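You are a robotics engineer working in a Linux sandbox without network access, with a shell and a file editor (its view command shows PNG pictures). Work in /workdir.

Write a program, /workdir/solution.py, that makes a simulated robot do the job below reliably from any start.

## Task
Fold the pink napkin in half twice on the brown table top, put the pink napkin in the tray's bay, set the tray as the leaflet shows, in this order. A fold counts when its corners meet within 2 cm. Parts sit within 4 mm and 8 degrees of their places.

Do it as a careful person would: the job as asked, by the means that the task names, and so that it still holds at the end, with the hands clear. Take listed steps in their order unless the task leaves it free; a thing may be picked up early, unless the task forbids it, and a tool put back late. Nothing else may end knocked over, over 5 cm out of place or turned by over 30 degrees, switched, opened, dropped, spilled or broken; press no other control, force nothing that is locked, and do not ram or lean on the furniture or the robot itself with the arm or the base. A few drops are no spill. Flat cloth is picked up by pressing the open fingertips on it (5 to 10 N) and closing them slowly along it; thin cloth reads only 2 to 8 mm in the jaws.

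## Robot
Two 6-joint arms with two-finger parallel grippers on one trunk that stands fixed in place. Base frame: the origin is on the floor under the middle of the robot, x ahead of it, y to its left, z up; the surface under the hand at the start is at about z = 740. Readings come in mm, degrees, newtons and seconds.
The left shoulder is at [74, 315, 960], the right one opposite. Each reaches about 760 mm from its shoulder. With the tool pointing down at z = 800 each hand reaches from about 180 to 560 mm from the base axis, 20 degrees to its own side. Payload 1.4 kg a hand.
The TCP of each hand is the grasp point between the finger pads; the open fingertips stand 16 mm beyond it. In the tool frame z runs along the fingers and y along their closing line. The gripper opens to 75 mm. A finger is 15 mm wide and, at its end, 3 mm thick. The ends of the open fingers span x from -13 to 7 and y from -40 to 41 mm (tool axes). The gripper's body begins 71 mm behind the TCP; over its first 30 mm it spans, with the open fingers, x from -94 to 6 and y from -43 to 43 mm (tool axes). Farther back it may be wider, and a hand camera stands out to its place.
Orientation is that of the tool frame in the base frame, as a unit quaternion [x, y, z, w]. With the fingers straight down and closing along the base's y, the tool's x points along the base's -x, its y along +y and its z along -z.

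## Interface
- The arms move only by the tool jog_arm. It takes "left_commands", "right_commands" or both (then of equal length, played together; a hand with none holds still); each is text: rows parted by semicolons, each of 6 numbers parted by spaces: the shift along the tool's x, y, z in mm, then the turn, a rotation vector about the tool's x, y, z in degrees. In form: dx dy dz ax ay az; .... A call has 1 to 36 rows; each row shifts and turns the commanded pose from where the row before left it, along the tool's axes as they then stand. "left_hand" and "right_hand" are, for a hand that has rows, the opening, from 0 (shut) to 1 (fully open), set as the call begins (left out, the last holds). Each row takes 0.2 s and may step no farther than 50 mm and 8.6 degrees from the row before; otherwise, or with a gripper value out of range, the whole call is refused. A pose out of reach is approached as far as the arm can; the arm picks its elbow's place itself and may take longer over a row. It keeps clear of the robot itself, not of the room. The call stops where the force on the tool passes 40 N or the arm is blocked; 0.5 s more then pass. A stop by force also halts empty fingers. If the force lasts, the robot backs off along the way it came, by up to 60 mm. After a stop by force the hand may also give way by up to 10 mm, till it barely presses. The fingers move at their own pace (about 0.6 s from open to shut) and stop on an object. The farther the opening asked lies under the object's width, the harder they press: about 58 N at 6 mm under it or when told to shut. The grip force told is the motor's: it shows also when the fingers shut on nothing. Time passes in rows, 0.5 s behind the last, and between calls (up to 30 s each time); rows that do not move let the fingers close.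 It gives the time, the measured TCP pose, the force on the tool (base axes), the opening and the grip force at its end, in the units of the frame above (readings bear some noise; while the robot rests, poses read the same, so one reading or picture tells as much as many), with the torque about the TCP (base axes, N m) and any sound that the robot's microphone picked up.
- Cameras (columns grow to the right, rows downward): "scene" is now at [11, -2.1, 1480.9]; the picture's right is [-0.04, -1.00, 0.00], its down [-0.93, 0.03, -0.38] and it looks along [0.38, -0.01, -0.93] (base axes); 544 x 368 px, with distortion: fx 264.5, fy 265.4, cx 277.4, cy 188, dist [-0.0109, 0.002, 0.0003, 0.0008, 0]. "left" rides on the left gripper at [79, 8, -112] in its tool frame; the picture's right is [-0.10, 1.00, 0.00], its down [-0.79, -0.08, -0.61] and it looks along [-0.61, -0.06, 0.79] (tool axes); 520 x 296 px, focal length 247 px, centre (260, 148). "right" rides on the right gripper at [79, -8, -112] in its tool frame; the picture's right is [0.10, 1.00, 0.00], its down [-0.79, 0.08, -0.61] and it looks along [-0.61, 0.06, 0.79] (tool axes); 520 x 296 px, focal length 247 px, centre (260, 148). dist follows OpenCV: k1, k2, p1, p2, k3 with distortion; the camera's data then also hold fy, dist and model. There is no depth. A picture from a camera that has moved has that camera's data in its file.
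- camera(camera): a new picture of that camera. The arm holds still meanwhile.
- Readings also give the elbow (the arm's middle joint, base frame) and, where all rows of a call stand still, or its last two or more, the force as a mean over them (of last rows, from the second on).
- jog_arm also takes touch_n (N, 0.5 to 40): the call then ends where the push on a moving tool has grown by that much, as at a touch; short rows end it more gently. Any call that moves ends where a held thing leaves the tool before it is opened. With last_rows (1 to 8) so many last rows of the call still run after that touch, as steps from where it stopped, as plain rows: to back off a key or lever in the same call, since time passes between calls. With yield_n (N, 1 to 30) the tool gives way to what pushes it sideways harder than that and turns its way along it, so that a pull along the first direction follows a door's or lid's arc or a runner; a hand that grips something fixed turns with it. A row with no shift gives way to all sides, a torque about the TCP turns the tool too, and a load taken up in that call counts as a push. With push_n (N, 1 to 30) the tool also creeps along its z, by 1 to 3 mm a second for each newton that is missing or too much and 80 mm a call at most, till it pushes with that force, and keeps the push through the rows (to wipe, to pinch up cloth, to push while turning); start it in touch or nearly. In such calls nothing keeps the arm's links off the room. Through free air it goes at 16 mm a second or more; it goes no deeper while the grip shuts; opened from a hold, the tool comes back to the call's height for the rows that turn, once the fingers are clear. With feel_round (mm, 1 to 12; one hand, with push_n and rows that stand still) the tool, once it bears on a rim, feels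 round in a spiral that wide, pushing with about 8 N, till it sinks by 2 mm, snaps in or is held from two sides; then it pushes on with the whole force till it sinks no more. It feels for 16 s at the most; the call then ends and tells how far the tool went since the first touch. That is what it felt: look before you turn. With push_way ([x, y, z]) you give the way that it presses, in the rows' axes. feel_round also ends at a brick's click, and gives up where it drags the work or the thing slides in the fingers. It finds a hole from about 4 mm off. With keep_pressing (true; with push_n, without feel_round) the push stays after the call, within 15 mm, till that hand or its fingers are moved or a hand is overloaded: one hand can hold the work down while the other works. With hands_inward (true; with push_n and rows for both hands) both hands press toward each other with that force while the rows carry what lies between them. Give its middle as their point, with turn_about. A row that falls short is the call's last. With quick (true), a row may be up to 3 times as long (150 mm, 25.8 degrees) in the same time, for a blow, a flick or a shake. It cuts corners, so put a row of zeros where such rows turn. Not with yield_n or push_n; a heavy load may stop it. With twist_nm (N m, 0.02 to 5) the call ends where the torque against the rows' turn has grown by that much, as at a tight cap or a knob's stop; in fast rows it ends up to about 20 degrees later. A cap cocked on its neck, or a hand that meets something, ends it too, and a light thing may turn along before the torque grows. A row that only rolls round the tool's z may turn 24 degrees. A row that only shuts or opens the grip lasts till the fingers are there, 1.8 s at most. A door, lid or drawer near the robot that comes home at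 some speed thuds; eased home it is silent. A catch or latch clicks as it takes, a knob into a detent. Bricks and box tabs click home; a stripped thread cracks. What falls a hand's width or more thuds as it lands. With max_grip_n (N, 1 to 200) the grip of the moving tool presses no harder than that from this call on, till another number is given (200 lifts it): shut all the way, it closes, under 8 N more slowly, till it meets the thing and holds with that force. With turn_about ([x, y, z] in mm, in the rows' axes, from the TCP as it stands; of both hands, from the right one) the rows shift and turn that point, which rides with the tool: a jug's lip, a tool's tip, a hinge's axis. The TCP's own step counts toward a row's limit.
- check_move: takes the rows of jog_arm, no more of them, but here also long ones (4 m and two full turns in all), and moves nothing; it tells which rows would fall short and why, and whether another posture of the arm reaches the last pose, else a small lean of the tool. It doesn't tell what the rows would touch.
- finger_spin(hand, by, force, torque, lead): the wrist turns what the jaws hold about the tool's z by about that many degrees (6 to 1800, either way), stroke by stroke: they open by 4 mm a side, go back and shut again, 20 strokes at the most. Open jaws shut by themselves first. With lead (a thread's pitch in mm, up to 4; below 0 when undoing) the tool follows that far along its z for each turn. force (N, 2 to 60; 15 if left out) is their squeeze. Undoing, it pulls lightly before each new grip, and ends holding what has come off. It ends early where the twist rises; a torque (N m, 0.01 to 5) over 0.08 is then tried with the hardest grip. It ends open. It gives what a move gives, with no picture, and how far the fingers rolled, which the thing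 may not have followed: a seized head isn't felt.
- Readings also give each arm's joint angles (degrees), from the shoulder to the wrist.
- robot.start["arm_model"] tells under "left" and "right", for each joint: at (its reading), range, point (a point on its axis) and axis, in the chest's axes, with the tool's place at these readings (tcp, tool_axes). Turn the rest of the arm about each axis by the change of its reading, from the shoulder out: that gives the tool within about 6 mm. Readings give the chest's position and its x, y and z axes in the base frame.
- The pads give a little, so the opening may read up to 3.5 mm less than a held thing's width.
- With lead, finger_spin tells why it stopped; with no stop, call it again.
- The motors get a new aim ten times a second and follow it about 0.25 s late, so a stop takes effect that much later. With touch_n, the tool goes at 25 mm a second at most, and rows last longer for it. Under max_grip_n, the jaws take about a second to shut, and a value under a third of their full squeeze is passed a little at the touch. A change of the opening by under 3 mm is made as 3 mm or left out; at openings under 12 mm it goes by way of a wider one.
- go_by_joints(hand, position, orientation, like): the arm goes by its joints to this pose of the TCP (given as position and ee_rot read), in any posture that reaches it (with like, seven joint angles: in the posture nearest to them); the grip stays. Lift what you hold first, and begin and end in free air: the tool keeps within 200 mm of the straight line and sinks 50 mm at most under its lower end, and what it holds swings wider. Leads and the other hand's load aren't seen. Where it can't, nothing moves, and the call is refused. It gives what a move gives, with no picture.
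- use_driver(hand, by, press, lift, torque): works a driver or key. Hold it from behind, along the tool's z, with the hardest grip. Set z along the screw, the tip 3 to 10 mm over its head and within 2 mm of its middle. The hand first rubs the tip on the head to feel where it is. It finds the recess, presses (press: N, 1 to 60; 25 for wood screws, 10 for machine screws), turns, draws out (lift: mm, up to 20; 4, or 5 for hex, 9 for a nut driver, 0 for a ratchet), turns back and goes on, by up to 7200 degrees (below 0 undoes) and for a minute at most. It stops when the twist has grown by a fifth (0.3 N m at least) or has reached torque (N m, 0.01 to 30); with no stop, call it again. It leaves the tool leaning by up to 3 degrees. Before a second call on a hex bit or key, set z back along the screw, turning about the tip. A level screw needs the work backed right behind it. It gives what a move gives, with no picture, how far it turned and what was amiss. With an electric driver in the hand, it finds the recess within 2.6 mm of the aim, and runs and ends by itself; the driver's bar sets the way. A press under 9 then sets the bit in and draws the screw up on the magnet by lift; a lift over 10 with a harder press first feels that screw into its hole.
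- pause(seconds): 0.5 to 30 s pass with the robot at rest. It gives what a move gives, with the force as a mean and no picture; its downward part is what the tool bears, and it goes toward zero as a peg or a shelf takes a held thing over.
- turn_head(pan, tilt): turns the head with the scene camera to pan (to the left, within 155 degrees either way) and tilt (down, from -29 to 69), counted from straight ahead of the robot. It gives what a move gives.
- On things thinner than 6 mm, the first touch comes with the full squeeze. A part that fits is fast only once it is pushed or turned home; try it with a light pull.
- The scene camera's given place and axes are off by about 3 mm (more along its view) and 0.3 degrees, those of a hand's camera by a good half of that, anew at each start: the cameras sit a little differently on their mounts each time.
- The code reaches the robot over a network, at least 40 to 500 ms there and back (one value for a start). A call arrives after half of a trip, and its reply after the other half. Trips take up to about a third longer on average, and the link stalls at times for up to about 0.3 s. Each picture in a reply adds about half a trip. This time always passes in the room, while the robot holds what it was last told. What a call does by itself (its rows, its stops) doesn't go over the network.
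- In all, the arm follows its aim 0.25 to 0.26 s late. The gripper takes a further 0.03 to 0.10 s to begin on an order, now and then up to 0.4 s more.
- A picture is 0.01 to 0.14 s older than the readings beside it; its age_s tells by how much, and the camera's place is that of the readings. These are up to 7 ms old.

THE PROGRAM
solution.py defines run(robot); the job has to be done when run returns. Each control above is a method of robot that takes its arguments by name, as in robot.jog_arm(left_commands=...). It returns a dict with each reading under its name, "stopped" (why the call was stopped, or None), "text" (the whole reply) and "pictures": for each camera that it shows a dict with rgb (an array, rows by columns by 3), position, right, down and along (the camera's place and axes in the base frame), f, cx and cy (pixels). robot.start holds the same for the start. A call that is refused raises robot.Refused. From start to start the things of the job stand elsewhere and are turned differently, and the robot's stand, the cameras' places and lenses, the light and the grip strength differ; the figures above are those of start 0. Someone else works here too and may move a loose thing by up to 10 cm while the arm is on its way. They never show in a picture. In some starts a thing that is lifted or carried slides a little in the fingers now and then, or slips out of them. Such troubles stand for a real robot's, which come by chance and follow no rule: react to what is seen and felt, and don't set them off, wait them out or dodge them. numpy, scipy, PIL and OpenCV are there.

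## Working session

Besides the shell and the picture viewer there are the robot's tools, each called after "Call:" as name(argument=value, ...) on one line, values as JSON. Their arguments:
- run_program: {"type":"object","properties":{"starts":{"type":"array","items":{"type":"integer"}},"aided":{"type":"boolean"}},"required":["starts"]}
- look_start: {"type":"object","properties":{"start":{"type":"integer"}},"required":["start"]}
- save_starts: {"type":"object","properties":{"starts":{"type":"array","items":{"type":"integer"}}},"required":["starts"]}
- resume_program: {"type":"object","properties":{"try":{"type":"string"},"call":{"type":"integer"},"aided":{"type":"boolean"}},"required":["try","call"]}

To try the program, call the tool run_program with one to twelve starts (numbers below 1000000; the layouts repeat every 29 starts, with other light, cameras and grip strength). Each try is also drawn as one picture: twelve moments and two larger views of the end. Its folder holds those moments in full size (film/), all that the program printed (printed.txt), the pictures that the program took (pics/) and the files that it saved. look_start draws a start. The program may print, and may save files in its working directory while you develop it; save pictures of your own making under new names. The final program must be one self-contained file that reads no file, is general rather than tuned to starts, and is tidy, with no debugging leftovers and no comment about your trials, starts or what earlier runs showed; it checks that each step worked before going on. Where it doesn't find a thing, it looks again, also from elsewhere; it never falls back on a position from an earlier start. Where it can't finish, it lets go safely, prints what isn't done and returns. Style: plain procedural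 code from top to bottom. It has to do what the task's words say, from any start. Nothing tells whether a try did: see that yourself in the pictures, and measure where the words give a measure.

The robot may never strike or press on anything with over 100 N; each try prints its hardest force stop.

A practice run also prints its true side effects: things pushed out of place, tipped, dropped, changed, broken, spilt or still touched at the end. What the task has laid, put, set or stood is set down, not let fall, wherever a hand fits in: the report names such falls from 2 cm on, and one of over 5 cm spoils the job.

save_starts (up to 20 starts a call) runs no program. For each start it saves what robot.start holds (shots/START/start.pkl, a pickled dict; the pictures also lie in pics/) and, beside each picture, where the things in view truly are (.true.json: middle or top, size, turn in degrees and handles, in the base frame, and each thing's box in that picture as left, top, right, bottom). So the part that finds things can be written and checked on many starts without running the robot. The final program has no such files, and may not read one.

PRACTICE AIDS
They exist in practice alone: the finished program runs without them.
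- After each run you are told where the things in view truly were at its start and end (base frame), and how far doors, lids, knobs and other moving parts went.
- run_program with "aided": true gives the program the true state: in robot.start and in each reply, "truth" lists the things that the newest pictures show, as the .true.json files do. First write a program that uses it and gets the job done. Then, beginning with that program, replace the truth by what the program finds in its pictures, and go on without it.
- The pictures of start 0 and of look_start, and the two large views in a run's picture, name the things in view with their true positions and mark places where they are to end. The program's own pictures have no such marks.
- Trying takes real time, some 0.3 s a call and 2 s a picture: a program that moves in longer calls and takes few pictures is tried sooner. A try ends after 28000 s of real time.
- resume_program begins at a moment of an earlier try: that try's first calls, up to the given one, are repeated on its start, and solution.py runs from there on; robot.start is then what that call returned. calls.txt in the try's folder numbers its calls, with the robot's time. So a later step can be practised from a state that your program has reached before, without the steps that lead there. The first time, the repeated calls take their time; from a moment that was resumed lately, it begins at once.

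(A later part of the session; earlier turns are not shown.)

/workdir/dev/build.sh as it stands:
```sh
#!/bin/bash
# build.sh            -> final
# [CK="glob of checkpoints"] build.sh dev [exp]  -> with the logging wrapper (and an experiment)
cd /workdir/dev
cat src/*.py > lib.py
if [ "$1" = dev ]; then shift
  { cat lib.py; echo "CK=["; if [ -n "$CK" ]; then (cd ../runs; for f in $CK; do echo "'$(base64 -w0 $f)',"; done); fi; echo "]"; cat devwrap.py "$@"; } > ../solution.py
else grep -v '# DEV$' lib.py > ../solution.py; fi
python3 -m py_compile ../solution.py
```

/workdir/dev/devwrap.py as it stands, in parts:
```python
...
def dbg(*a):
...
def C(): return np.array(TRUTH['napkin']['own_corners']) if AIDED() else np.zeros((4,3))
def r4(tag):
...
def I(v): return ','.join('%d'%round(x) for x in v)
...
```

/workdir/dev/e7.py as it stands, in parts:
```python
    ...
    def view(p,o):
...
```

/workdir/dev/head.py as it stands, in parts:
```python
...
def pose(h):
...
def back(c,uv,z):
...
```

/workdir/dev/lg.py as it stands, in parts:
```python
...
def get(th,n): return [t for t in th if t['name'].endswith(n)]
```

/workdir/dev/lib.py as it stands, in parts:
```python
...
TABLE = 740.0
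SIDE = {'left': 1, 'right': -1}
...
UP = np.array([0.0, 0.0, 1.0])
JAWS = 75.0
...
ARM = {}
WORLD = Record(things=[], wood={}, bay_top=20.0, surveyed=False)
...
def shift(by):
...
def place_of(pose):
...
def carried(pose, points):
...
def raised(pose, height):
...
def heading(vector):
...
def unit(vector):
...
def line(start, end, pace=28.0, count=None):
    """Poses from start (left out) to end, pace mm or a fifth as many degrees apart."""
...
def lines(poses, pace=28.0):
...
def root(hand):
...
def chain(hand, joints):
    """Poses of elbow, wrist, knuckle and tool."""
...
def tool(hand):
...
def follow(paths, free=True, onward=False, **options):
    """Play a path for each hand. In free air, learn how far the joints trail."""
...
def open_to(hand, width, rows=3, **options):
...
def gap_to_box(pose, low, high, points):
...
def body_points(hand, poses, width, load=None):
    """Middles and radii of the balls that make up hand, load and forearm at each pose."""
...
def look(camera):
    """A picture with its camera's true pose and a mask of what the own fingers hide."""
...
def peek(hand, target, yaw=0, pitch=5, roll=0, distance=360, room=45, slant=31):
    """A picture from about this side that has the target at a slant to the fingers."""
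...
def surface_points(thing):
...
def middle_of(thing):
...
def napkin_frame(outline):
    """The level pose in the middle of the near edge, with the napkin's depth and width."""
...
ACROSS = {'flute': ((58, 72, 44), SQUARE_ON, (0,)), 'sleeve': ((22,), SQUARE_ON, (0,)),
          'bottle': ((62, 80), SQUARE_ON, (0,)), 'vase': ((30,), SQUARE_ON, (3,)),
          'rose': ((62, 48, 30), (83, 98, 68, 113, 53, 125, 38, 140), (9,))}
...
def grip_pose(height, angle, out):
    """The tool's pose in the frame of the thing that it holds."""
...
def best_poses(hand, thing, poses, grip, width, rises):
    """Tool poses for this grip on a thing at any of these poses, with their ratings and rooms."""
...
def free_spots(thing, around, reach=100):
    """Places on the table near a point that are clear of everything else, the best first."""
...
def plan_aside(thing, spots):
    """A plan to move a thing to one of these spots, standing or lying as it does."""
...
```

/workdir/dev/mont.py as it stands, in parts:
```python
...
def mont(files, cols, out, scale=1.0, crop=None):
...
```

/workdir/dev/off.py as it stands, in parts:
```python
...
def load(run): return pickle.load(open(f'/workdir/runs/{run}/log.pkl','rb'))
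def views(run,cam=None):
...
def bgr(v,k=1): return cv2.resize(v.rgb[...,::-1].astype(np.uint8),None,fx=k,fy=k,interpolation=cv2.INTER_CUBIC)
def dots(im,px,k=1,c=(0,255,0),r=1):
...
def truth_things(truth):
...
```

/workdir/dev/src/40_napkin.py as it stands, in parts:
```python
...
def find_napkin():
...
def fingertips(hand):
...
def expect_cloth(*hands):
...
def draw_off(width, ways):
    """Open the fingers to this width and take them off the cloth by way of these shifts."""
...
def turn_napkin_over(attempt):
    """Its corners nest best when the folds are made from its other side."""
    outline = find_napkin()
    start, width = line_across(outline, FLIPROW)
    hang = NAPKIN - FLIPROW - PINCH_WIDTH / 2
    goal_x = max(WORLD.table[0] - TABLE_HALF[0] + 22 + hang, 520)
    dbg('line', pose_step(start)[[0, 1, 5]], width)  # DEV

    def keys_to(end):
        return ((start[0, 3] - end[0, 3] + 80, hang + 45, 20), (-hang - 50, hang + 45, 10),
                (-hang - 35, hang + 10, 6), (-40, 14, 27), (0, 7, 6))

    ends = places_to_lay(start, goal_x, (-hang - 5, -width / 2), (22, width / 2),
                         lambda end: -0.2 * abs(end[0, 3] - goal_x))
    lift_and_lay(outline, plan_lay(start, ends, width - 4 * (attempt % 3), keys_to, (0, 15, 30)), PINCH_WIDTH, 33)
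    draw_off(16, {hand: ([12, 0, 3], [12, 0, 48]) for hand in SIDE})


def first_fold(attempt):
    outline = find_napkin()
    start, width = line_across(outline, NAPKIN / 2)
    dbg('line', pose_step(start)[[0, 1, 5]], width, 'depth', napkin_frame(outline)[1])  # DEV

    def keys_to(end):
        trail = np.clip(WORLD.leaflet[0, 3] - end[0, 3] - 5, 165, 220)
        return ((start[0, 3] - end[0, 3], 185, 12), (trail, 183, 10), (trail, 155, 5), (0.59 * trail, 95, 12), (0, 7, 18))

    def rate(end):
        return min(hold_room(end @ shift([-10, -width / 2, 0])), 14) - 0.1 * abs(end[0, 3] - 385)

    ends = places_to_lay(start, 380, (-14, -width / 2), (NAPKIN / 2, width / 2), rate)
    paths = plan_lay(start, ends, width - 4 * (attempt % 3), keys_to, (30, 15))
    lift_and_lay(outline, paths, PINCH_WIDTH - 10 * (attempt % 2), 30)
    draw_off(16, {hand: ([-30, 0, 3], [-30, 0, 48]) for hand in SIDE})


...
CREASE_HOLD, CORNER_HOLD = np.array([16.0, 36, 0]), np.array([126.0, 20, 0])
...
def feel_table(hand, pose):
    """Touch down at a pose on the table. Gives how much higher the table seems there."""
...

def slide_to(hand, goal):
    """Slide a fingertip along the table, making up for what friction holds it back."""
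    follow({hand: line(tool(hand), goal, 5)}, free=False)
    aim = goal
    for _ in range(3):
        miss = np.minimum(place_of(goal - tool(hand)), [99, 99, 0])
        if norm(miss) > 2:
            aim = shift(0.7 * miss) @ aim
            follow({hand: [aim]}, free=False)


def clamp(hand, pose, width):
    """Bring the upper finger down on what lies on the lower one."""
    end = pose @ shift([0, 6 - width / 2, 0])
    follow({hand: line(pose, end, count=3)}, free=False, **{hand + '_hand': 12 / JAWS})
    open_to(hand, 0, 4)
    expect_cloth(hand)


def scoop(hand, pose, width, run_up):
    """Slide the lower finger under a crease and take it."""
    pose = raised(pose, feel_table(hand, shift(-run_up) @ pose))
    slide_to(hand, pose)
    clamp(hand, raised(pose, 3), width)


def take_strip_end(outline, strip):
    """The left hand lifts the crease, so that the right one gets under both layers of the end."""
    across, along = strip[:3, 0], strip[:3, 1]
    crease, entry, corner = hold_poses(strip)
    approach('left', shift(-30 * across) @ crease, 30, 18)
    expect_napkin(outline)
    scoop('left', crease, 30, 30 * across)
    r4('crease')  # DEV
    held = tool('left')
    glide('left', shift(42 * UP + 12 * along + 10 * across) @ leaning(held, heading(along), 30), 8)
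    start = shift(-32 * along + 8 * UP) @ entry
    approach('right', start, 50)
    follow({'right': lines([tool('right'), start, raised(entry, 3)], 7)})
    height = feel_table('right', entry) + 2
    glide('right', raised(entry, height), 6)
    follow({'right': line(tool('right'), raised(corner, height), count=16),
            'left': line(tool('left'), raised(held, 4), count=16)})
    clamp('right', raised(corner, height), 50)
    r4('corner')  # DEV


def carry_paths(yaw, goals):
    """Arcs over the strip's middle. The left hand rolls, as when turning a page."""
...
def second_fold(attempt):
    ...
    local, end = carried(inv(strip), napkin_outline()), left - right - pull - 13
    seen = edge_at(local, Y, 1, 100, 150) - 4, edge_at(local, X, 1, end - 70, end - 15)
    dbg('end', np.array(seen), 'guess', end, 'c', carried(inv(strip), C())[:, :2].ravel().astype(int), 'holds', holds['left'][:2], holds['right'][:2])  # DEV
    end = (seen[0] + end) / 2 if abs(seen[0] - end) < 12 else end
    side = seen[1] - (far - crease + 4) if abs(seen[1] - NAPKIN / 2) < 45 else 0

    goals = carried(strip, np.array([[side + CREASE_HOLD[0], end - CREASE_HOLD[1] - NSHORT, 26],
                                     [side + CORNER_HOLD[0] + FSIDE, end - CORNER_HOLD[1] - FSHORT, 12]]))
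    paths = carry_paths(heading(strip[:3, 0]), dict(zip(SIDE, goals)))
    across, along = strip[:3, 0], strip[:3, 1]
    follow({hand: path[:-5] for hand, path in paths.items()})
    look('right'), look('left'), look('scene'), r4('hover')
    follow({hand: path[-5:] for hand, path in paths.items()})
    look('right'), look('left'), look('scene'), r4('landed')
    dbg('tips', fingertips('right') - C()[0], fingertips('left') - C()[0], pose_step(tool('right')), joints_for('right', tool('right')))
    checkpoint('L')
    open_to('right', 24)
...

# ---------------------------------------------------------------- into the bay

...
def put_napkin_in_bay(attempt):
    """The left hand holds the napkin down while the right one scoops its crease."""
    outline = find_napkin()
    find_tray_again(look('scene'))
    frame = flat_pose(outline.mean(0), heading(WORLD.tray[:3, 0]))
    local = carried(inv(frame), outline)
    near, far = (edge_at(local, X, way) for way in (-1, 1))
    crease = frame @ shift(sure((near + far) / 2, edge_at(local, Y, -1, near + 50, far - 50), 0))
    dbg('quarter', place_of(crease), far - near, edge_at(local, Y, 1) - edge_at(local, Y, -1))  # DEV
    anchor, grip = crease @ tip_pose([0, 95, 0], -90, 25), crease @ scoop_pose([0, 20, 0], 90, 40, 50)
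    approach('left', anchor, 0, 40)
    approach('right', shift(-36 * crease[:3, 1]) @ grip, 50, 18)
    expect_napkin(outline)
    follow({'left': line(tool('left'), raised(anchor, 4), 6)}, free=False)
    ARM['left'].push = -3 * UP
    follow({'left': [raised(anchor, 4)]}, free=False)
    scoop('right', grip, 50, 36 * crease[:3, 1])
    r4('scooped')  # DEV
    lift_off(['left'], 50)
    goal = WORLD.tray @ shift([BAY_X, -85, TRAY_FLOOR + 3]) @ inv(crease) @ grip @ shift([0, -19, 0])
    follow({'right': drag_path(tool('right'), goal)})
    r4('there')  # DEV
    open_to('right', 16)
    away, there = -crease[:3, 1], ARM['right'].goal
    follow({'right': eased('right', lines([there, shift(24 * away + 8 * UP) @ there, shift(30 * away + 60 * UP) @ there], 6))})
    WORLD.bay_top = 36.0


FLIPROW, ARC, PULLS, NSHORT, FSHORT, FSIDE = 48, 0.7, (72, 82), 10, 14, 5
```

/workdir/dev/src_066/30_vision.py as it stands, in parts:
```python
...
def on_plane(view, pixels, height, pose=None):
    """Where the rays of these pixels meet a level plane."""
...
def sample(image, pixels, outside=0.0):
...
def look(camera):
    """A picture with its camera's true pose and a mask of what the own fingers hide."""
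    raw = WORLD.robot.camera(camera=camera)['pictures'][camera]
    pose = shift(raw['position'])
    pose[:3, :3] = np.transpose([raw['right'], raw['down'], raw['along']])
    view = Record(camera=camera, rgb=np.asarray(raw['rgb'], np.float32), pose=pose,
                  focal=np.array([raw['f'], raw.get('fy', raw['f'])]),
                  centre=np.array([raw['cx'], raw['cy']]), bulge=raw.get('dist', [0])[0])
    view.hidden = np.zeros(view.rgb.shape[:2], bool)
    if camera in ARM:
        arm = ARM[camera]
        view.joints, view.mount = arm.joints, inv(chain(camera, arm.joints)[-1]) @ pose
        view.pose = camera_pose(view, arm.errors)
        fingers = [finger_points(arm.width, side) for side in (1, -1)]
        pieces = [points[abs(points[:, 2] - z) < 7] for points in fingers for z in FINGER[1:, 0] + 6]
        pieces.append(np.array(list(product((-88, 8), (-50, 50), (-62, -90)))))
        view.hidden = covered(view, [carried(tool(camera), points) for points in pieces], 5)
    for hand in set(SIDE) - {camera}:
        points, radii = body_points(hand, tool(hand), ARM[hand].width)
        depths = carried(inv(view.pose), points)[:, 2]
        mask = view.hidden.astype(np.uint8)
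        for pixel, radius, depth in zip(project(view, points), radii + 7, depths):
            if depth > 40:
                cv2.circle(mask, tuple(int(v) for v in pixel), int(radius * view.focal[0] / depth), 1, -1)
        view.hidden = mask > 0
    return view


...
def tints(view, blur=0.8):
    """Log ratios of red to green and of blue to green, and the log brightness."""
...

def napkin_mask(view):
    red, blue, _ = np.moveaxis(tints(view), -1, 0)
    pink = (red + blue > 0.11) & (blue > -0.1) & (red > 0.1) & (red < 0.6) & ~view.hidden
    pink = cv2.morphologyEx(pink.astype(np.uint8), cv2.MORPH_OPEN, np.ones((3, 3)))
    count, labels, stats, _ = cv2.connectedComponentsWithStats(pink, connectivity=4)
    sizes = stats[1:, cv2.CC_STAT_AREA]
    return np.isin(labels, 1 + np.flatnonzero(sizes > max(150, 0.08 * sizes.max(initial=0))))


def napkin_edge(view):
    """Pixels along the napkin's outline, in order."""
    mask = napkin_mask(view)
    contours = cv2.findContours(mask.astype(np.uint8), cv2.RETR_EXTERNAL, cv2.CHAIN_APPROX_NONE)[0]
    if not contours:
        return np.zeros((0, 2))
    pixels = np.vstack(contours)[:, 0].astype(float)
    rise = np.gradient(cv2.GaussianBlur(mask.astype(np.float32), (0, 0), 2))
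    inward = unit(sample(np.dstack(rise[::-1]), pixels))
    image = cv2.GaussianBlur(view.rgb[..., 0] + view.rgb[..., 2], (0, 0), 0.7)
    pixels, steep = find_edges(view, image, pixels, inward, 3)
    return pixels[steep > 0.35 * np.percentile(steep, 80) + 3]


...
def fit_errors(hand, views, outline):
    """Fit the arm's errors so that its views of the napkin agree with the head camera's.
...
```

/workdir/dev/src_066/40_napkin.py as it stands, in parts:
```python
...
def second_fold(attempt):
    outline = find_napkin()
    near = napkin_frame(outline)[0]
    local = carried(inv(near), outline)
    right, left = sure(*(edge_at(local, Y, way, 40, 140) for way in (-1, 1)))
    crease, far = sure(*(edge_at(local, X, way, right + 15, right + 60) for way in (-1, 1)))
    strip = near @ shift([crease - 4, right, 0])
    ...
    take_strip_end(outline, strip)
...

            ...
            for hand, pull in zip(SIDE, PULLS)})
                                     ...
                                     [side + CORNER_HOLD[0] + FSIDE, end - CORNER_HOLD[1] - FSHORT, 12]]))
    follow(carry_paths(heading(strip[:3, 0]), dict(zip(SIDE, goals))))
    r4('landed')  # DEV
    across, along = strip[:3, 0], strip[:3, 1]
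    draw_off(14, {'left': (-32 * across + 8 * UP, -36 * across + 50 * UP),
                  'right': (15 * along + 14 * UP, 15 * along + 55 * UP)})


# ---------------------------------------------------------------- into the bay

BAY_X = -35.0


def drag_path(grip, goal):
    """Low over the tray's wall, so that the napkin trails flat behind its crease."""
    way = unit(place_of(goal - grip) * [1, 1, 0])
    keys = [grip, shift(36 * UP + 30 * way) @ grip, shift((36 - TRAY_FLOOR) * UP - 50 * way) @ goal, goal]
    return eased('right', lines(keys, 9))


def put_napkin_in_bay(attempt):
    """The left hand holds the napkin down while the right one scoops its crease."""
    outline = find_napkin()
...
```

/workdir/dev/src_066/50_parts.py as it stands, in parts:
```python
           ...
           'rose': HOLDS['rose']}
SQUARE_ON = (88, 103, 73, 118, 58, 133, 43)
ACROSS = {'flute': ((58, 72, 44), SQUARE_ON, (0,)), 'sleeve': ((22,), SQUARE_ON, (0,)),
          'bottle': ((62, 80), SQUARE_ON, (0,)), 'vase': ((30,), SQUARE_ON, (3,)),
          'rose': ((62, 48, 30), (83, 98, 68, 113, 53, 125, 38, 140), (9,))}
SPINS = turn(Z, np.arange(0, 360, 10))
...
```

```bash
cd /workdir/dev; cat > a.py <<'E'
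from off import *
for run,a,b,h in (('066_start116',130,139,'left'),('066_start138',156,164,'left'),('066_start121',188,197,'right'),('066_start119',185,192,'left')):
    print(run)
    for i,(name,kw,r,arm) in enumerate(load(run)):
        if a<=i<=b and h+'_position' in r and name!='camera':
            print(i,name[:3],len(kw.get(h+'_commands','').split(';')),np.array(r[h+'_position']),'F',np.array(r[h+'_ft_force']),np.array(r[h+'_joint angles']),r[h+'_gripper_width'],'STOP' if r['stopped'] else '')
E
python3 a.py
```

```text
066_start116
130 jog 27 [364.9   5.2 783.8] F [ 0.7 -0.3  0.4] [ 58.5  34.8   0.  124.3 -11.8 114.9 -65. ] 29.7 
132 jog 9 [364.2   4.9 769.3] F [-9.7  4.6 13.9] [ 59.   38.1   0.  124.6 -15.5 116.  -66.2] 29.7 
133 jog 7 [378.8   0.6 770.2] F [0.5 1.4 0.9] [ 57.   38.8   0.  121.3 -12.9 113.7 -68.1] 29.7 STOP
134 jog 2 [384.3   0.9 769.9] F [ 0.1 -0.4  0.5] [ 56.2  39.1   0.  120.8 -13.1 113.  -68.9] 29.7 STOP
135 jog 2 [410.8   1.8 769.2] F [-1.8 -0.4  1.3] [ 52.6  40.9   0.  117.6 -13.4 110.7 -70.9] 29.7 
136 jog 2 [403.5   2.  769.7] F [ 2.9 -1.6 -0.4] [ 53.9  40.6   0.  119.4 -15.5 112.4 -70.1] 29.7 
137 jog 4 [388.9   5.1 764. ] F [ 1.8 -0.4  0.8] [ 55.3  40.3   0.  121.5 -16.1 113.1 -69. ] 11.6 
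138 jog 4 [389.9   3.9 765.8] F [-0.5 -0.1  0. ] [ 55.5  40.3   0.  121.5 -16.6 113.7 -68.6] 2.0 
139 jog 20 [401.6  22.6 795.5] F [ 0.5 -1.2 -1.1] [ 44.9  31.9   0.  139.6 -46.2  92.1 -61.3] 2.0 
066_start138
156 jog 27 [361.8 -11.5 777.8] F [ 0.  -0.4  1. ] [ 60.1  38.    0.  117.4  -4.8 115.7 -58. ] 30.4 
158 jog 9 [361.2  -9.8 762.9] F [-5.4  2.9 10.2] [ 60.4  40.9   0.  117.9  -8.2 116.9 -58.8] 30.1 
159 jog 8 [380.9  -8.2 763.4] F [-0.5 -0.2  0.4] [ 57.2  41.3   0.  115.6  -7.  113.8 -61.4] 30.4 STOP
160 jog 2 [399.4 -11.9 762.9] F [-0.4  0.3  0.1] [ 55.1  43.    0.  112.6  -7.1 112.7 -62.9] 30.4 
161 jog 2 [397.6 -12.5 763.4] F [-0.3 -0.9 -1.2] [ 55.5  42.8   0.  113.6  -8.9 113.1 -62.5] 30.4 
162 jog 2 [395.1 -10.4 763.2] F [ 1.4 -0.9  0.1] [ 55.7  42.6   0.  114.4  -9.2 113.5 -62.4] 30.1 
163 jog 4 [386.3  -6.2 757.7] F [ 0.  -0.3  1.3] [ 56.4  42.5   0.  115.5  -8.8 113.6 -61.8] 12.1 
164 jog 4 [388.   -7.5 759.8] F [ 0.2 -0.1  1.2] [ 56.4  42.5   0.  115.4  -9.4 114.1 -61.7] 1.9 
066_start121
189 jog 1 [ 461.6 -133.2  796.4] F [-1.7 -0.3  0.4] [ 6.7 49.4  0.  88.1 33.2 47.3 10.3] 49.9 
190 jog 1 [ 461.6 -133.1  796.4] F [-0.7 -0.2  0.9] [ 6.7 49.4  0.  88.1 33.2 47.3 10.3] 49.9 
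191 jog 9 [ 459.  -133.4  776.8] F [-0.9 -2.9  6.5] [ 6.7 51.6  0.  89.3 29.9 46.9 10.2] 49.9 
192 jog 9 [ 462.3 -118.1  778.2] F [-1.4  0.1  1.3] [ 9.  51.4  0.  88.5 28.9 49.8 15.5] 49.9 STOP
193 jog 2 [465.4 -92.2 778.9] F [-0.6 -6.   3.7] [11.8 51.9  0.  88.6 24.4 48.5 18.6] 49.9 
194 jog 2 [465.  -92.4 780. ] F [ 2.4 -1.5  1.4] [11.7 51.3  0.  89.4 23.6 48.3 18. ] 49.9 
195 jog 2 [464.  -92.8 780.2] F [ 2.3 -1.3  3.5] [11.7 50.7  0.  90.7 22.  48.3 17.9] 49.9 
196 jog 4 [ 458.4 -112.1  766.5] F [-0.7  0.5  0.5] [ 9.2 53.2  0.  89.7 25.4 46.9 14.2] 12.8 
197 jog 4 [ 458.2 -110.2  769.8] F [-0.8  0.9  2.3] [ 9.1 53.2  0.  89.7 25.3 45.3 14.2] 2.9 
066_start119
186 jog 9 [351.4 -54.  768. ] F [-8.4  5.2 13.2] [ 63.5  42.1   0.  114.8 -11.4 114.9 -55.9] 29.8 
187 jog 8 [378.3 -58.4 769.4] F [-3.3  1.2  3.2] [ 59.9  43.5   0.  110.5  -9.7 111.5 -59. ] 29.8 
188 jog 2 [378.7 -58.3 769.2] F [-7.3  1.   8.6] [ 59.9  43.5   0.  110.7 -10.  111.3 -59.4] 29.8 
189 jog 2 [379.1 -58.2 769.4] F [-5.9 -0.7  7.1] [ 59.8  43.5   0.  110.9 -10.3 111.1 -59.8] 29.8 
190 jog 2 [379.6 -58.  769.3] F [-7.8  0.6  8. ] [ 59.6  43.4   0.  111.  -10.5 110.9 -60.3] 29.8 
191 jog 4 [376.2 -52.5 765.3] F [0.4 0.6 0.1] [ 59.8  43.5   0.  112.2 -11.4 111.6 -58.7] 11.8 
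192 jog 4 [378.9 -54.6 767.9] F [ 1.1 -0.1  2. ] [ 59.9  43.5   0.  112.2 -12.5 112.2 -58.7] 1.9 
```

```bash
cd /workdir/dev; python3 - <<'E'
p='src/30_vision.py';s=open(p).read()
s=s.replace("""        points, radii = body_points(hand, tool(hand), ARM[hand].width)
        depths""","""        points, radii = body_points(hand, tool(hand), ARM[hand].width)
        points = np.vstack([points, np.linspace(root(hand), place_of(chain(hand, ARM[hand].joints)[0]), 5)])
        radii = np.r_[radii, np.full(5, 70)]
        depths""")
s=s.replace("""    red, blue, _ = np.moveaxis(tints(view), -1, 0)
    pink = (red + blue > 0.11) & (blue > -0.1) & (red > 0.1) & (red < 0.6) & ~view.hidden
""","""    \"\"\"Pink is judged against the robot's own grey, which fills the foot of every picture.\"\"\"
    colours = tints(view)
    red, blue, bright = np.moveaxis(colours - np.median(colours[-30:, 200:320], (0, 1)), -1, 0)
    pink = (red + blue > 0.14) & (blue > -0.07) & (red > 0.07) & (red < 0.62) & (bright > 0.2) & ~view.hidden
""")
open(p,'w').write(s)
E
./build.sh; cat > a.py <<'E'
from off import *
import glob,os
ims=[]
for r in sorted(glob.glob('../runs/066_*')):
    r=os.path.basename(r);vs=views(r);sc=[v for v in vs if v.camera=='scene']
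    out=on_plane(sc[1],napkin_edge(sc[1]),TABLE+2);o=[r]
    for h in SIDE:
        hv=[v for v in vs if v.camera==h and v.n<(22 if h=='left' else 48)][:7]
        for v in hv: v.edge=napkin_edge(v)[::3]
        hv=[v for v in hv if len(v.edge)>40]
        e,m=fit_errors(h,hv,out);o+=[len(hv),'%.2f'%m,(e-vs[-1].arm[h].errors)[[0,1,2,3,6,7,8]]]
    print(*o)
    if r[-3:] in ('117','144','126','135'): ims+=[dots(bgr(v),napkin_edge(v)) for v in hv[1:3]]+[dots(bgr(sc[k]),napkin_edge(sc[k]))[40:336,12:532] for k in (min(25,len(sc)-1),)]
mont(ims,3,'/tmp/m.png',1)
E
python3 a.py
```

```text
066_start116 7 0.57 [-0.  -0.1  0.1 -0.1 -0.3 -0.   0.2] 7 0.60 [ 0.1  0.  -0.  -0.   0.5 -1.2  0.3]
066_start117 7 0.45 [-0.1  0.1  0.3 -0.4 -1.9 -0.4  3.3] 7 0.48 [ 0.3  1.   0.1 -0.7  0.1 -0.5  5. ]
066_start119 7 0.43 [ 0.2  0.1  0.  -0.1  0.9  1.8  1.1] 7 0.41 [-0.1  0.1 -0.  -0.  -0.5  0.9  0. ]
066_start121 7 0.61 [ 0.2  0.1 -0.1 -0.   0.9  1.   1. ] 7 0.40 [ 0.   0.  -0.   0.1  0.4 -0.1 -0.4]
066_start123 7 0.55 [ 0.3  0.1 -0.1  0.1  2.9  1.2 -0.5] 7 0.55 [ 0.3  0.1 -0.2  0.1  2.  -2.  -0.6]
066_start126 7 0.42 [ 0.1  0.2  0.1 -0.1  0.8  0.2  2. ] 7 0.42 [-0.  -0.   0.  -0.  -0.   0.   0.1]
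066_start130 7 0.55 [ 0.   0.  -0.   0.   0.6  0.1 -0. ] 7 0.40 [-0.   0.2 -0.1  0.  -0.2  0.6  0.4]
066_start131 7 0.39 [-0.   0.2  0.1 -0.2  0.  -1.1  1.5] 7 0.41 [-0.   0.1 -0.1  0.1 -0.5  0.2 -0.5]
066_start135 7 0.44 [-0.  -0.1  0.2 -0.1 -0.2 -0.3  0.5] 3 0.32 [ 1.   0.3 -0.9  1.1  4.6 -4.3  1.1]
066_start138 7 0.49 [-0.1  0.  -0.   0.  -0.7 -1.   0.3] 7 0.45 [ 0.1  0.   0.1 -0.1  0.5 -0.9  1. ]
066_start142 7 0.49 [-0.   0.   0.  -0.1 -0.2 -0.2  0.2] 7 0.47 [-0.1 -0.1 -0.1  0.1 -0.4  0.9 -0.9]
066_start144 7 0.50 [ 0.1 -0.   0.1 -0.   0.3  0.3  0.2] 7 0.42 [-0.3 -1.1  0.9 -1.2  0.4  7.3 -4. ]
```

View /tmp/m.png

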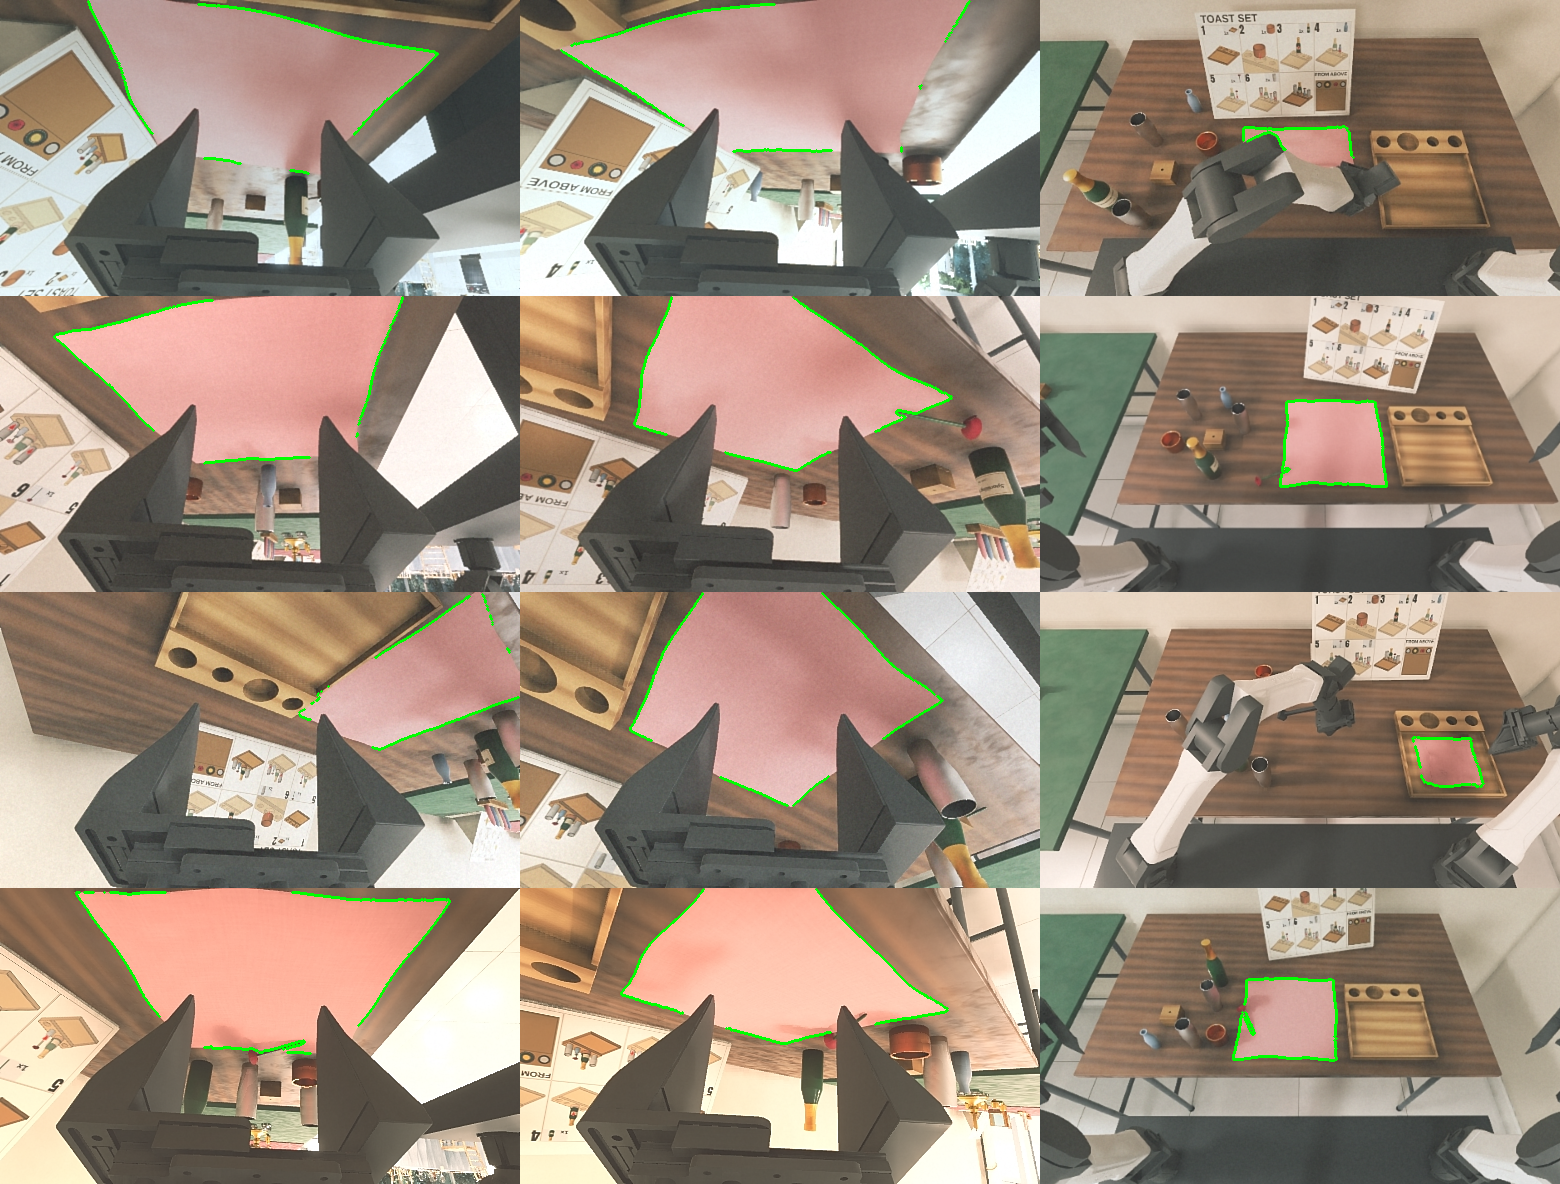

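```bash
cd /workdir/dev; python3 - <<'E'
p='src/30_vision.py';s=open(p).read()
s=s.replace("""        points = np.vstack([points, np.linspace(root(hand), place_of(chain(hand, ARM[hand].joints)[0]), 5)])
        radii = np.r_[radii, np.full(5, 70)]
""","")
s=s.replace('''def napkin_mask(view):
    """Pink is judged against the robot's own grey, which fills the foot of every picture."""
    colours = tints(view)
    red, blue, bright = np.moveaxis(colours - np.median(colours[-30:, 200:320], (0, 1)), -1, 0)
''','''def true_tints(view):
    """Tints against the robot's own grey, which fills the foot of every picture."""
    colours = tints(view)
    return np.moveaxis(colours - np.median(colours[-30:, 200:320], (0, 1)), -1, 0)


def napkin_mask(view):
    red, blue, bright = true_tints(view)
''')
s=s.replace('''    """Pixels along the napkin's outline, in order."""''','''    """Pixels along the napkin's outline, in order, where it borders on wood."""''')
s=s.replace("""    return pixels[steep > 0.35 * np.percentile(steep, 80) + 3]
""","""    red, blue, _ = true_tints(view)
    return pixels[(steep > 0.35 * np.percentile(steep, 80) + 3) & (sample(red - blue, pixels - 3 * inward) > 0.17)]
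""")
open(p,'w').write(s)
E
./build.sh; python3 a.py | cut -c1-140; cat > b.py <<'E'
from off import *
n,arm,w,t=pickle.load(open('../runs/066_start126/ck_0.pkl','rb'))
vs=views('066_start126','scene');v=vs[9];vars(WORLD).update(w)
th=truth_things(v.truth);vars(WORLD).update(w);WORLD.things=[Record(kind=t.kind,pose=t.pose,seat=None,shown=0) for t in th]
for t in WORLD.things: print(t.kind,middle_of(t))
near,depth,width=napkin_frame(on_plane(v,napkin_edge(v),742))
rose=[t for t in WORLD.things if t.kind=='rose'][0];print(place_of(rose.pose),rose.pose[:3,2],near[:3,3])
gap=lambda p: gap_to_box(near, [-200, -width / 2, -99], [max(depth, 300) + 25, width / 2, 300], p)
print(gap(surface_points(rose)).min())
spots=free_spots(rose,middle_of(rose),400);spots=spots[(gap(spots)>115)&(carried(inv(near),spots)[:,1]>0)];print(spots[:12:2])
for hold in product(*ACROSS['rose']):
    g=grip_pose(*hold);r=best_poses('left',rose,rose.pose[None],g,18,[25])[2]
    print(hold,r.max(initial=-99).round(),end=' ')
print(plan_aside(rose,spots))
E
python3 b.py
```

```text
066_start116 7 0.54 [-0.  -0.   0.  -0.  -0.2 -0.5  0.2] 7 0.56 [ 0.   0.   0.1 -0.1 -0.2 -0.5  0.6]
066_start117 7 0.43 [ 0.2 -0.   0.2 -0.1 -0.   1.   1.8] 7 0.49 [ 0.3  1.3  0.  -0.8  0.7 -0.3  6.5]
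066_start119 7 0.43 [ 0.2  0.1  0.1 -0.2  0.6  1.5  1.1] 7 0.38 [-0.2  0.4  0.3 -0.5 -0.6  2.1  2.8]
066_start121 7 0.60 [ 0.1  0.1 -0.1  0.1  0.7  0.8  0.6] 7 0.40 [ 0.   0.  -0.1  0.1  0.3  0.  -0.4]
066_start123 7 0.52 [ 0.2  0.2 -0.1  0.1  2.5  1.  -0.6] 7 0.54 [ 0.4  0.2 -0.2 -0.   2.6 -3.   0.4]
066_start126 7 0.39 [-0.   0.2  0.  -0.1 -0.  -0.9  2.3] 7 0.41 [ 0.  -0.1 -0.1  0.1  0.3 -0.4 -0.5]
066_start130 7 0.55 [ 0.   0.  -0.   0.   0.6  0.1  0. ] 7 0.41 [-0.   0.2 -0.1  0.  -0.2  0.6  0.4]
066_start131 7 0.38 [-0.   0.2  0.1 -0.2  0.2 -1.1  1.4] 7 0.39 [ 0.1  0.  -0.2  0.2  0.5 -0.5 -1. ]
066_start135 7 0.44 [-0.1 -0.   0.2 -0.2 -0.5 -0.4  0.5] 3 0.31 [ 1.   0.2 -0.8  1.2  4.6 -4.3  1. ]
066_start138 7 0.49 [-0.1  0.  -0.   0.  -0.7 -1.1  0.4] 7 0.45 [ 0.1  0.   0.1 -0.1  0.5 -0.9  1. ]
066_start142 7 0.49 [-0.   0.   0.  -0.1 -0.2 -0.2  0.2] 7 0.46 [-0.2 -0.2 -0.1  0.2 -0.9  1.4 -1.7]
066_start144 7 0.40 [ 0.1  0.1  0.1 -0.1  0.6 -1.2  0.8] 7 0.41 [-0.3 -1.2  0.9 -1.1  0.3  7.1 -4.2]
flute [511. 198. 799.]
sleeve [699. 171. 762.]
vase [618. 270. 782.]
flute [567. 375. 799.]
bottle [356. 279. 832.]
rose [343.  94. 750.]
block [460. 285. 761.]
[393.9 121.1 743.9] [-0.9 -0.5  0.1] [315.2 -87.5 740. ]
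-15.129636916344595
[[343. 394. 740.]
 [393. 394. 740.]
 [368. 419. 740.]
 [418. 419. 740.]
 [343. 444. 740.]
 [468. 419. 740.]]
(62, 83, 9) 16.0 (62, 98, 9) -99.0 (62, 68, 9) 15.0 (62, 113, 9) -99.0 (62, 53, 9) 15.0 (62, 125, 9) -99.0 (62, 38, 9) -14.0 (62, 140, 9) -99.0 (48, 83, 9) 15.0 (48, 98, 9) -99.0 (48, 68, 9) 14.0 (48, 113, 9) -99.0 (48, 53, 9) 13.0 (48, 125, 9) -99.0 (48, 38, 9) -10.0 (48, 140, 9) -99.0 (30, 83, 9) 9.0 (30, 98, 9) -99.0 (30, 68, 9) 12.0 (30, 113, 9) -99.0 (30, 53, 9) 11.0 (30, 125, 9) -99.0 (30, 38, 9) -5.0 (30, 140, 9) -99.0 namespace(hand='left', grip=array([[-0.1,  0. ,  1. , -9.4],
       [ 0. ,  1. ,  0. ,  0. ],
       [-1. ,  0. , -0.1, 59.1],
       [ 0. ,  0. ,  0. ,  1. ]]), width=np.float64(29.4), take=array([[  0.9,   0.5,   0. , 342.9],
       [  0.5,  -0.9,   0. ,  93.9],
       [  0. ,   0. ,  -1. , 759.5],
       [  0. ,   0. ,   0. ,   1. ]]), goal=array([[  0.1,  -0.5,   0.9, 293.1],
       [  0.1,   0.9,   0.5, 365.2],
       [ -1. ,   0. ,   0.1, 742.4],
       [  0. ,   0. ,   0. ,   1. ]]), room=np.float64(16.331917954789446), score=np.float64(35.945102013107935))
```

```bash
cd /workdir/dev; python3 - <<'E'
p='src/30_vision.py';s=open(p).read()
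s=s.replace('''    """Pixels along the napkin's outline, in order, where it borders on wood."""''','''    """Pixels along the napkin's outline, in order. Seen from the head, the arms may cross it."""''')
s=s.replace("""    return pixels[(steep > 0.35 * np.percentile(steep, 80) + 3) & (sample(red - blue, pixels - 3 * inward) > 0.17)]
""","""    on_wood = sample(red - blue, pixels - 3 * inward) > 0.17
    return pixels[(steep > 0.35 * np.percentile(steep, 80) + 3) & (on_wood | (view.camera in ARM))]
""")
open(p,'w').write(s)
E
./build.sh; cat > b.py <<'E'
from off import *
n,arm,w,t=pickle.load(open('../runs/066_start126/ck_0.pkl','rb'))
vs=views('066_start126','scene');v=vs[4];vars(WORLD).update(w);ARM.update(v.arm)
for t in WORLD.things: print(t.kind,middle_of(t))
near,depth,width=napkin_frame(on_plane(v,napkin_edge(v),742))
rose=[t for t in WORLD.things if t.kind=='rose'][0];print(place_of(rose.pose),rose.pose[:3,2],near[:3,3])
gap=lambda p: gap_to_box(near, [-200, -width / 2, -99], [max(depth, 300) + 25, width / 2, 300], p)
print(gap(surface_points(rose)).min())
spots=free_spots(rose,middle_of(rose),400);spots=spots[(gap(spots)>115)&(carried(inv(near),spots)[:,1]>0)];print(spots[:12:2])
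for hold in product(*ACROSS['rose']):
    g=grip_pose(*hold);r=best_poses('left',rose,rose.pose[None],g,18,[25])[2]
    print(hold,r.max(initial=-99).round(),end=' ')
print(plan_aside(rose,spots))
E
python3 b.py; grep -vE "  lags" ../runs/066_start126/dbg.txt | tail -n +24 | cut -c1-150 | head -20
```

```text
bottle [353.2 284.8 831.5]
sleeve [693.6 181.4 759.9]
vase [486.  110.5 780.5]
block [456.  296.  761.5]
flute [505.3 210.8 797.1]
flute [682.   62.9 797.8]
rose [331.5 101.2 749.9]
[356.2  49.2 742.9] [-0.4  0.9  0.1] [315.2 -87.3 740. ]
-23.786863936966625
[[356.5 401.2 740. ]
 [331.5 401.2 740. ]
 [381.5 426.2 740. ]
 [331.5 426.2 740. ]
 [456.5 426.2 740. ]
 [381.5 451.2 740. ]]
(62, 83, 9) -99.0 (62, 98, 9) -99.0 (62, 68, 9) -99.0 (62, 113, 9) -99.0 (62, 53, 9) -99.0 (62, 125, 9) -99.0 (62, 38, 9) -99.0 (62, 140, 9) -99.0 (48, 83, 9) -99.0 (48, 98, 9) -99.0 (48, 68, 9) -99.0 (48, 113, 9) -99.0 (48, 53, 9) -99.0 (48, 125, 9) -99.0 (48, 38, 9) -99.0 (48, 140, 9) -99.0 (30, 83, 9) -99.0 (30, 98, 9) -99.0 (30, 68, 9) -99.0 (30, 113, 9) -99.0 (30, 53, 9) -99.0 (30, 125, 9) -99.0 (30, 38, 9) -99.0 (30, 140, 9) -99.0 None
#132 t261   load 0.76 1 [-2.9  0.7  3.2] tilt [ 0.5 -0.9]
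#142 t273 left sleeve 0.95 3,1,-5 true 6,-13,0 t0
#146 t278 line [356.3 -85.8  -1. ] 318.2
#146 t278 CROWDED 85
#146 t278 MISHAP the hands have no room beside the napkin
#149 t278 line [357.1 -85.9  -1.3] 318.0
#149 t278 CROWDED 30
#151 t278 line [357.1 -85.9  -1.3] 318.4
#151 t278 CROWDED 55
#153 t278 line [357.1 -86.1  -1.3] 317.8
#153 t278 CROWDED 85
#153 t278 MISHAP the hands have no room beside the napkin
#154 t278 survey lost
#162 t319 7 bo 45/49 6 | sl 59/40 !!9 | va 76/41 !!12 | bl 68/0 !!10 | fl 84/50 !!12 | fl 75/36 !!175 | ro_ 49/58 !!13
#164 t319 line [356.3 -85.8  -1. ] 318.2
#164 t319 CROWDED 30
#166 t319 line [357.1 -85.8  -1.3] 318.3
#166 t319 CROWDED 55
#168 t319 line [357.1 -85.9  -1.3] 318.5
#168 t319 CROWDED 85
```

```bash
cd /workdir/dev; python3 - <<'E'
p='src/50_parts.py';s=open(p).read()
s=s.replace("SQUARE_ON = (88, 103, 73, 118, 58, 133, 43)","SQUARE_ON = (88, -88, 103, -73, 73, -103, 118, -58, 58, -118, 133, -43, 43, -133)")
s=s.replace("(83, 98, 68, 113, 53, 125, 38, 140)","(83, -83, 98, -68, 68, -98, 113, -53, 53, -113, 125, -40, 40, -125)")
open(p,'w').write(s)
p='src/40_napkin.py';s=open(p).read()
a=s.index("def slide_to");b=s.index("def take_strip_end")
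s=s[:a]+'''def slide_to(hand, goal):
    """Slide a fingertip along the table, making up for what friction holds it back."""
    aim, path = goal, line(tool(hand), goal, 5)
    for _ in range(4):
        jammed = not follow({hand: path}, free=False)
        miss = np.minimum(place_of(goal - tool(hand)), [99, 99, 0])
        dbg('  slide', miss, ARM[hand].force)  # DEV
        if norm(miss) < 2.5:
            return
        aim = raised(goal, 1.5) if jammed else shift(np.clip(0.7 * miss, -6, 6)) @ aim
        path = [aim]


def clamp(hand, pose, width, ahead=0 * UP):
    """Bring the upper finger down on what lies on the lower one, going ahead so as not to drag it back."""
    end = shift(ahead) @ pose @ shift([0, 6 - width / 2, 0])
    follow({hand: line(pose, end, count=3)}, free=False, **{hand + '_hand': 12 / JAWS})
    open_to(hand, 0, 4)
    expect_cloth(hand)


def scoop(hand, pose, width, run_up, ahead=0.0):
    """Slide the lower finger under a crease and take it."""
    pose = raised(pose, feel_table(hand, shift(-run_up) @ pose) + 2)
    slide_to(hand, pose)
    clamp(hand, raised(pose, 1), width, ahead * unit(run_up))


'''+s[b:]
a=s.index("    paths = carry_paths(heading(strip[:3, 0])");b=s.index("# ---------------------------------------------------------------- into the bay")
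s=s[:a]+'''    follow(carry_paths(heading(strip[:3, 0]), dict(zip(SIDE, goals))))
    across, along = strip[:3, 0], strip[:3, 1]
    r4('landed')  # DEV
    dbg('tips', I(fingertips('right') - C()[0]), I(fingertips('left') - C()[0]), 'var', VAR())  # DEV
    draw_off(14, {'left': (-32 * across + 8 * UP, -36 * across + 50 * UP)})
    look('left')
    peek('left', fingertips('right') + 20 * along, 0, 15, distance=250, room=25, slant=22)
    r4('alone')  # DEV
    if VAR()[0] == 0:
        draw_off(24, {'right': (11 * UP, 50 * UP)})
    elif VAR()[0] == 1:
        there = ARM['right'].goal
        for k in (1, 2):
            follow({'right': [there @ shift([0, 7.5 * k, 0])]}, right_hand=(2 + 15 * k) / JAWS)
        r4('opened')
        there = ARM['right'].goal
        follow({'right': lines([there, raised(there, 14), shift(45 * UP + 15 * along) @ there], 7)})
    look('left'), look('right')


'''+s[b:]
s=s.replace("""    scoop('right', grip, 50, 36 * crease[:3, 1])""","""    scoop('right', shift(-6 * VAR()[2] * crease[:3, 1]) @ grip, 50, (36 - 6 * VAR()[2]) * crease[:3, 1], 12 * VAR()[2])""")
s=s.replace("""        return ((start[0, 3] - end[0, 3], 185, 12), (trail, 183, 10), (trail, 155, 5), (0.59 * trail, 95, 12), (0, 7, 18))
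""","""        return ((start[0, 3] - end[0, 3], 185, 12), (trail, 176, 10), (0.88 * trail, 160, 5), (0.72 * trail, 147, 5), (0.42 * trail, 80, 9), (0, 7, 15))
""")
s=s.replace("PINCH_WIDTH - 10 * (attempt % 2), 30)","PINCH_WIDTH - 10 * (attempt % 2), 34)")
s=s.replace("""    outline = find_napkin()
    near = napkin_frame(outline)[0]
    local = carried(inv(near), outline)
    right, left = sure""","""    CORNER_HOLD[:2] = ((126, 20), (135, 14))[VAR()[1]]
    outline = find_napkin()
    near = napkin_frame(outline)[0]
    local = carried(inv(near), outline)
    right, left = sure""")
s=s.replace("FLIPROW, ARC, PULLS, NSHORT, FSHORT, FSIDE = 48, 0.7, (72, 82), 10, 14, 5","FLIPROW, ARC, NSHORT, FSHORT, FSIDE = 48, 0.7, 14, 18, 5")
open(p,'w').write(s)
E
./build.sh; python3 b.py | tail -12 | cut -c1-200 | head -3
./exp.sh "" none.py "STOP=4
def VAR(): return dict(zip((0,3,15,14,22,1,26,5,7,28,10,19),[(a,b,c) for c in (1,0,1) for a in (0,1) for b in (0,1)]))[LAY[0] if LAY else LAY.append(layout()) or LAY[0]]
LAY=[]
_cp=checkpoint
def checkpoint(t):
    VAR();_cp(t)"; python3 -c "
for L in (0,3,15,14,22,1,26,5,7,28,10,19): print(145+L,end=',')"
```

```text
 [456.5 426.2 740. ]
 [381.5 451.2 740. ]]
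(62, 83, 9) -99.0 (62, -83, 9) 16.0 (62, 98, 9) -99.0 (62, -68, 9) 14.0 (62, 68, 9) -99.0 (62, -98, 9) 15.0 (62, 113, 9) -99.0 (62, -53, 9) 12.0 (62, 53, 9) -99.0 (62, -113, 9) -99.0 (62, 125, 9) -99.
145,148,160,159,167,146,171,150,152,173,155,164,
```

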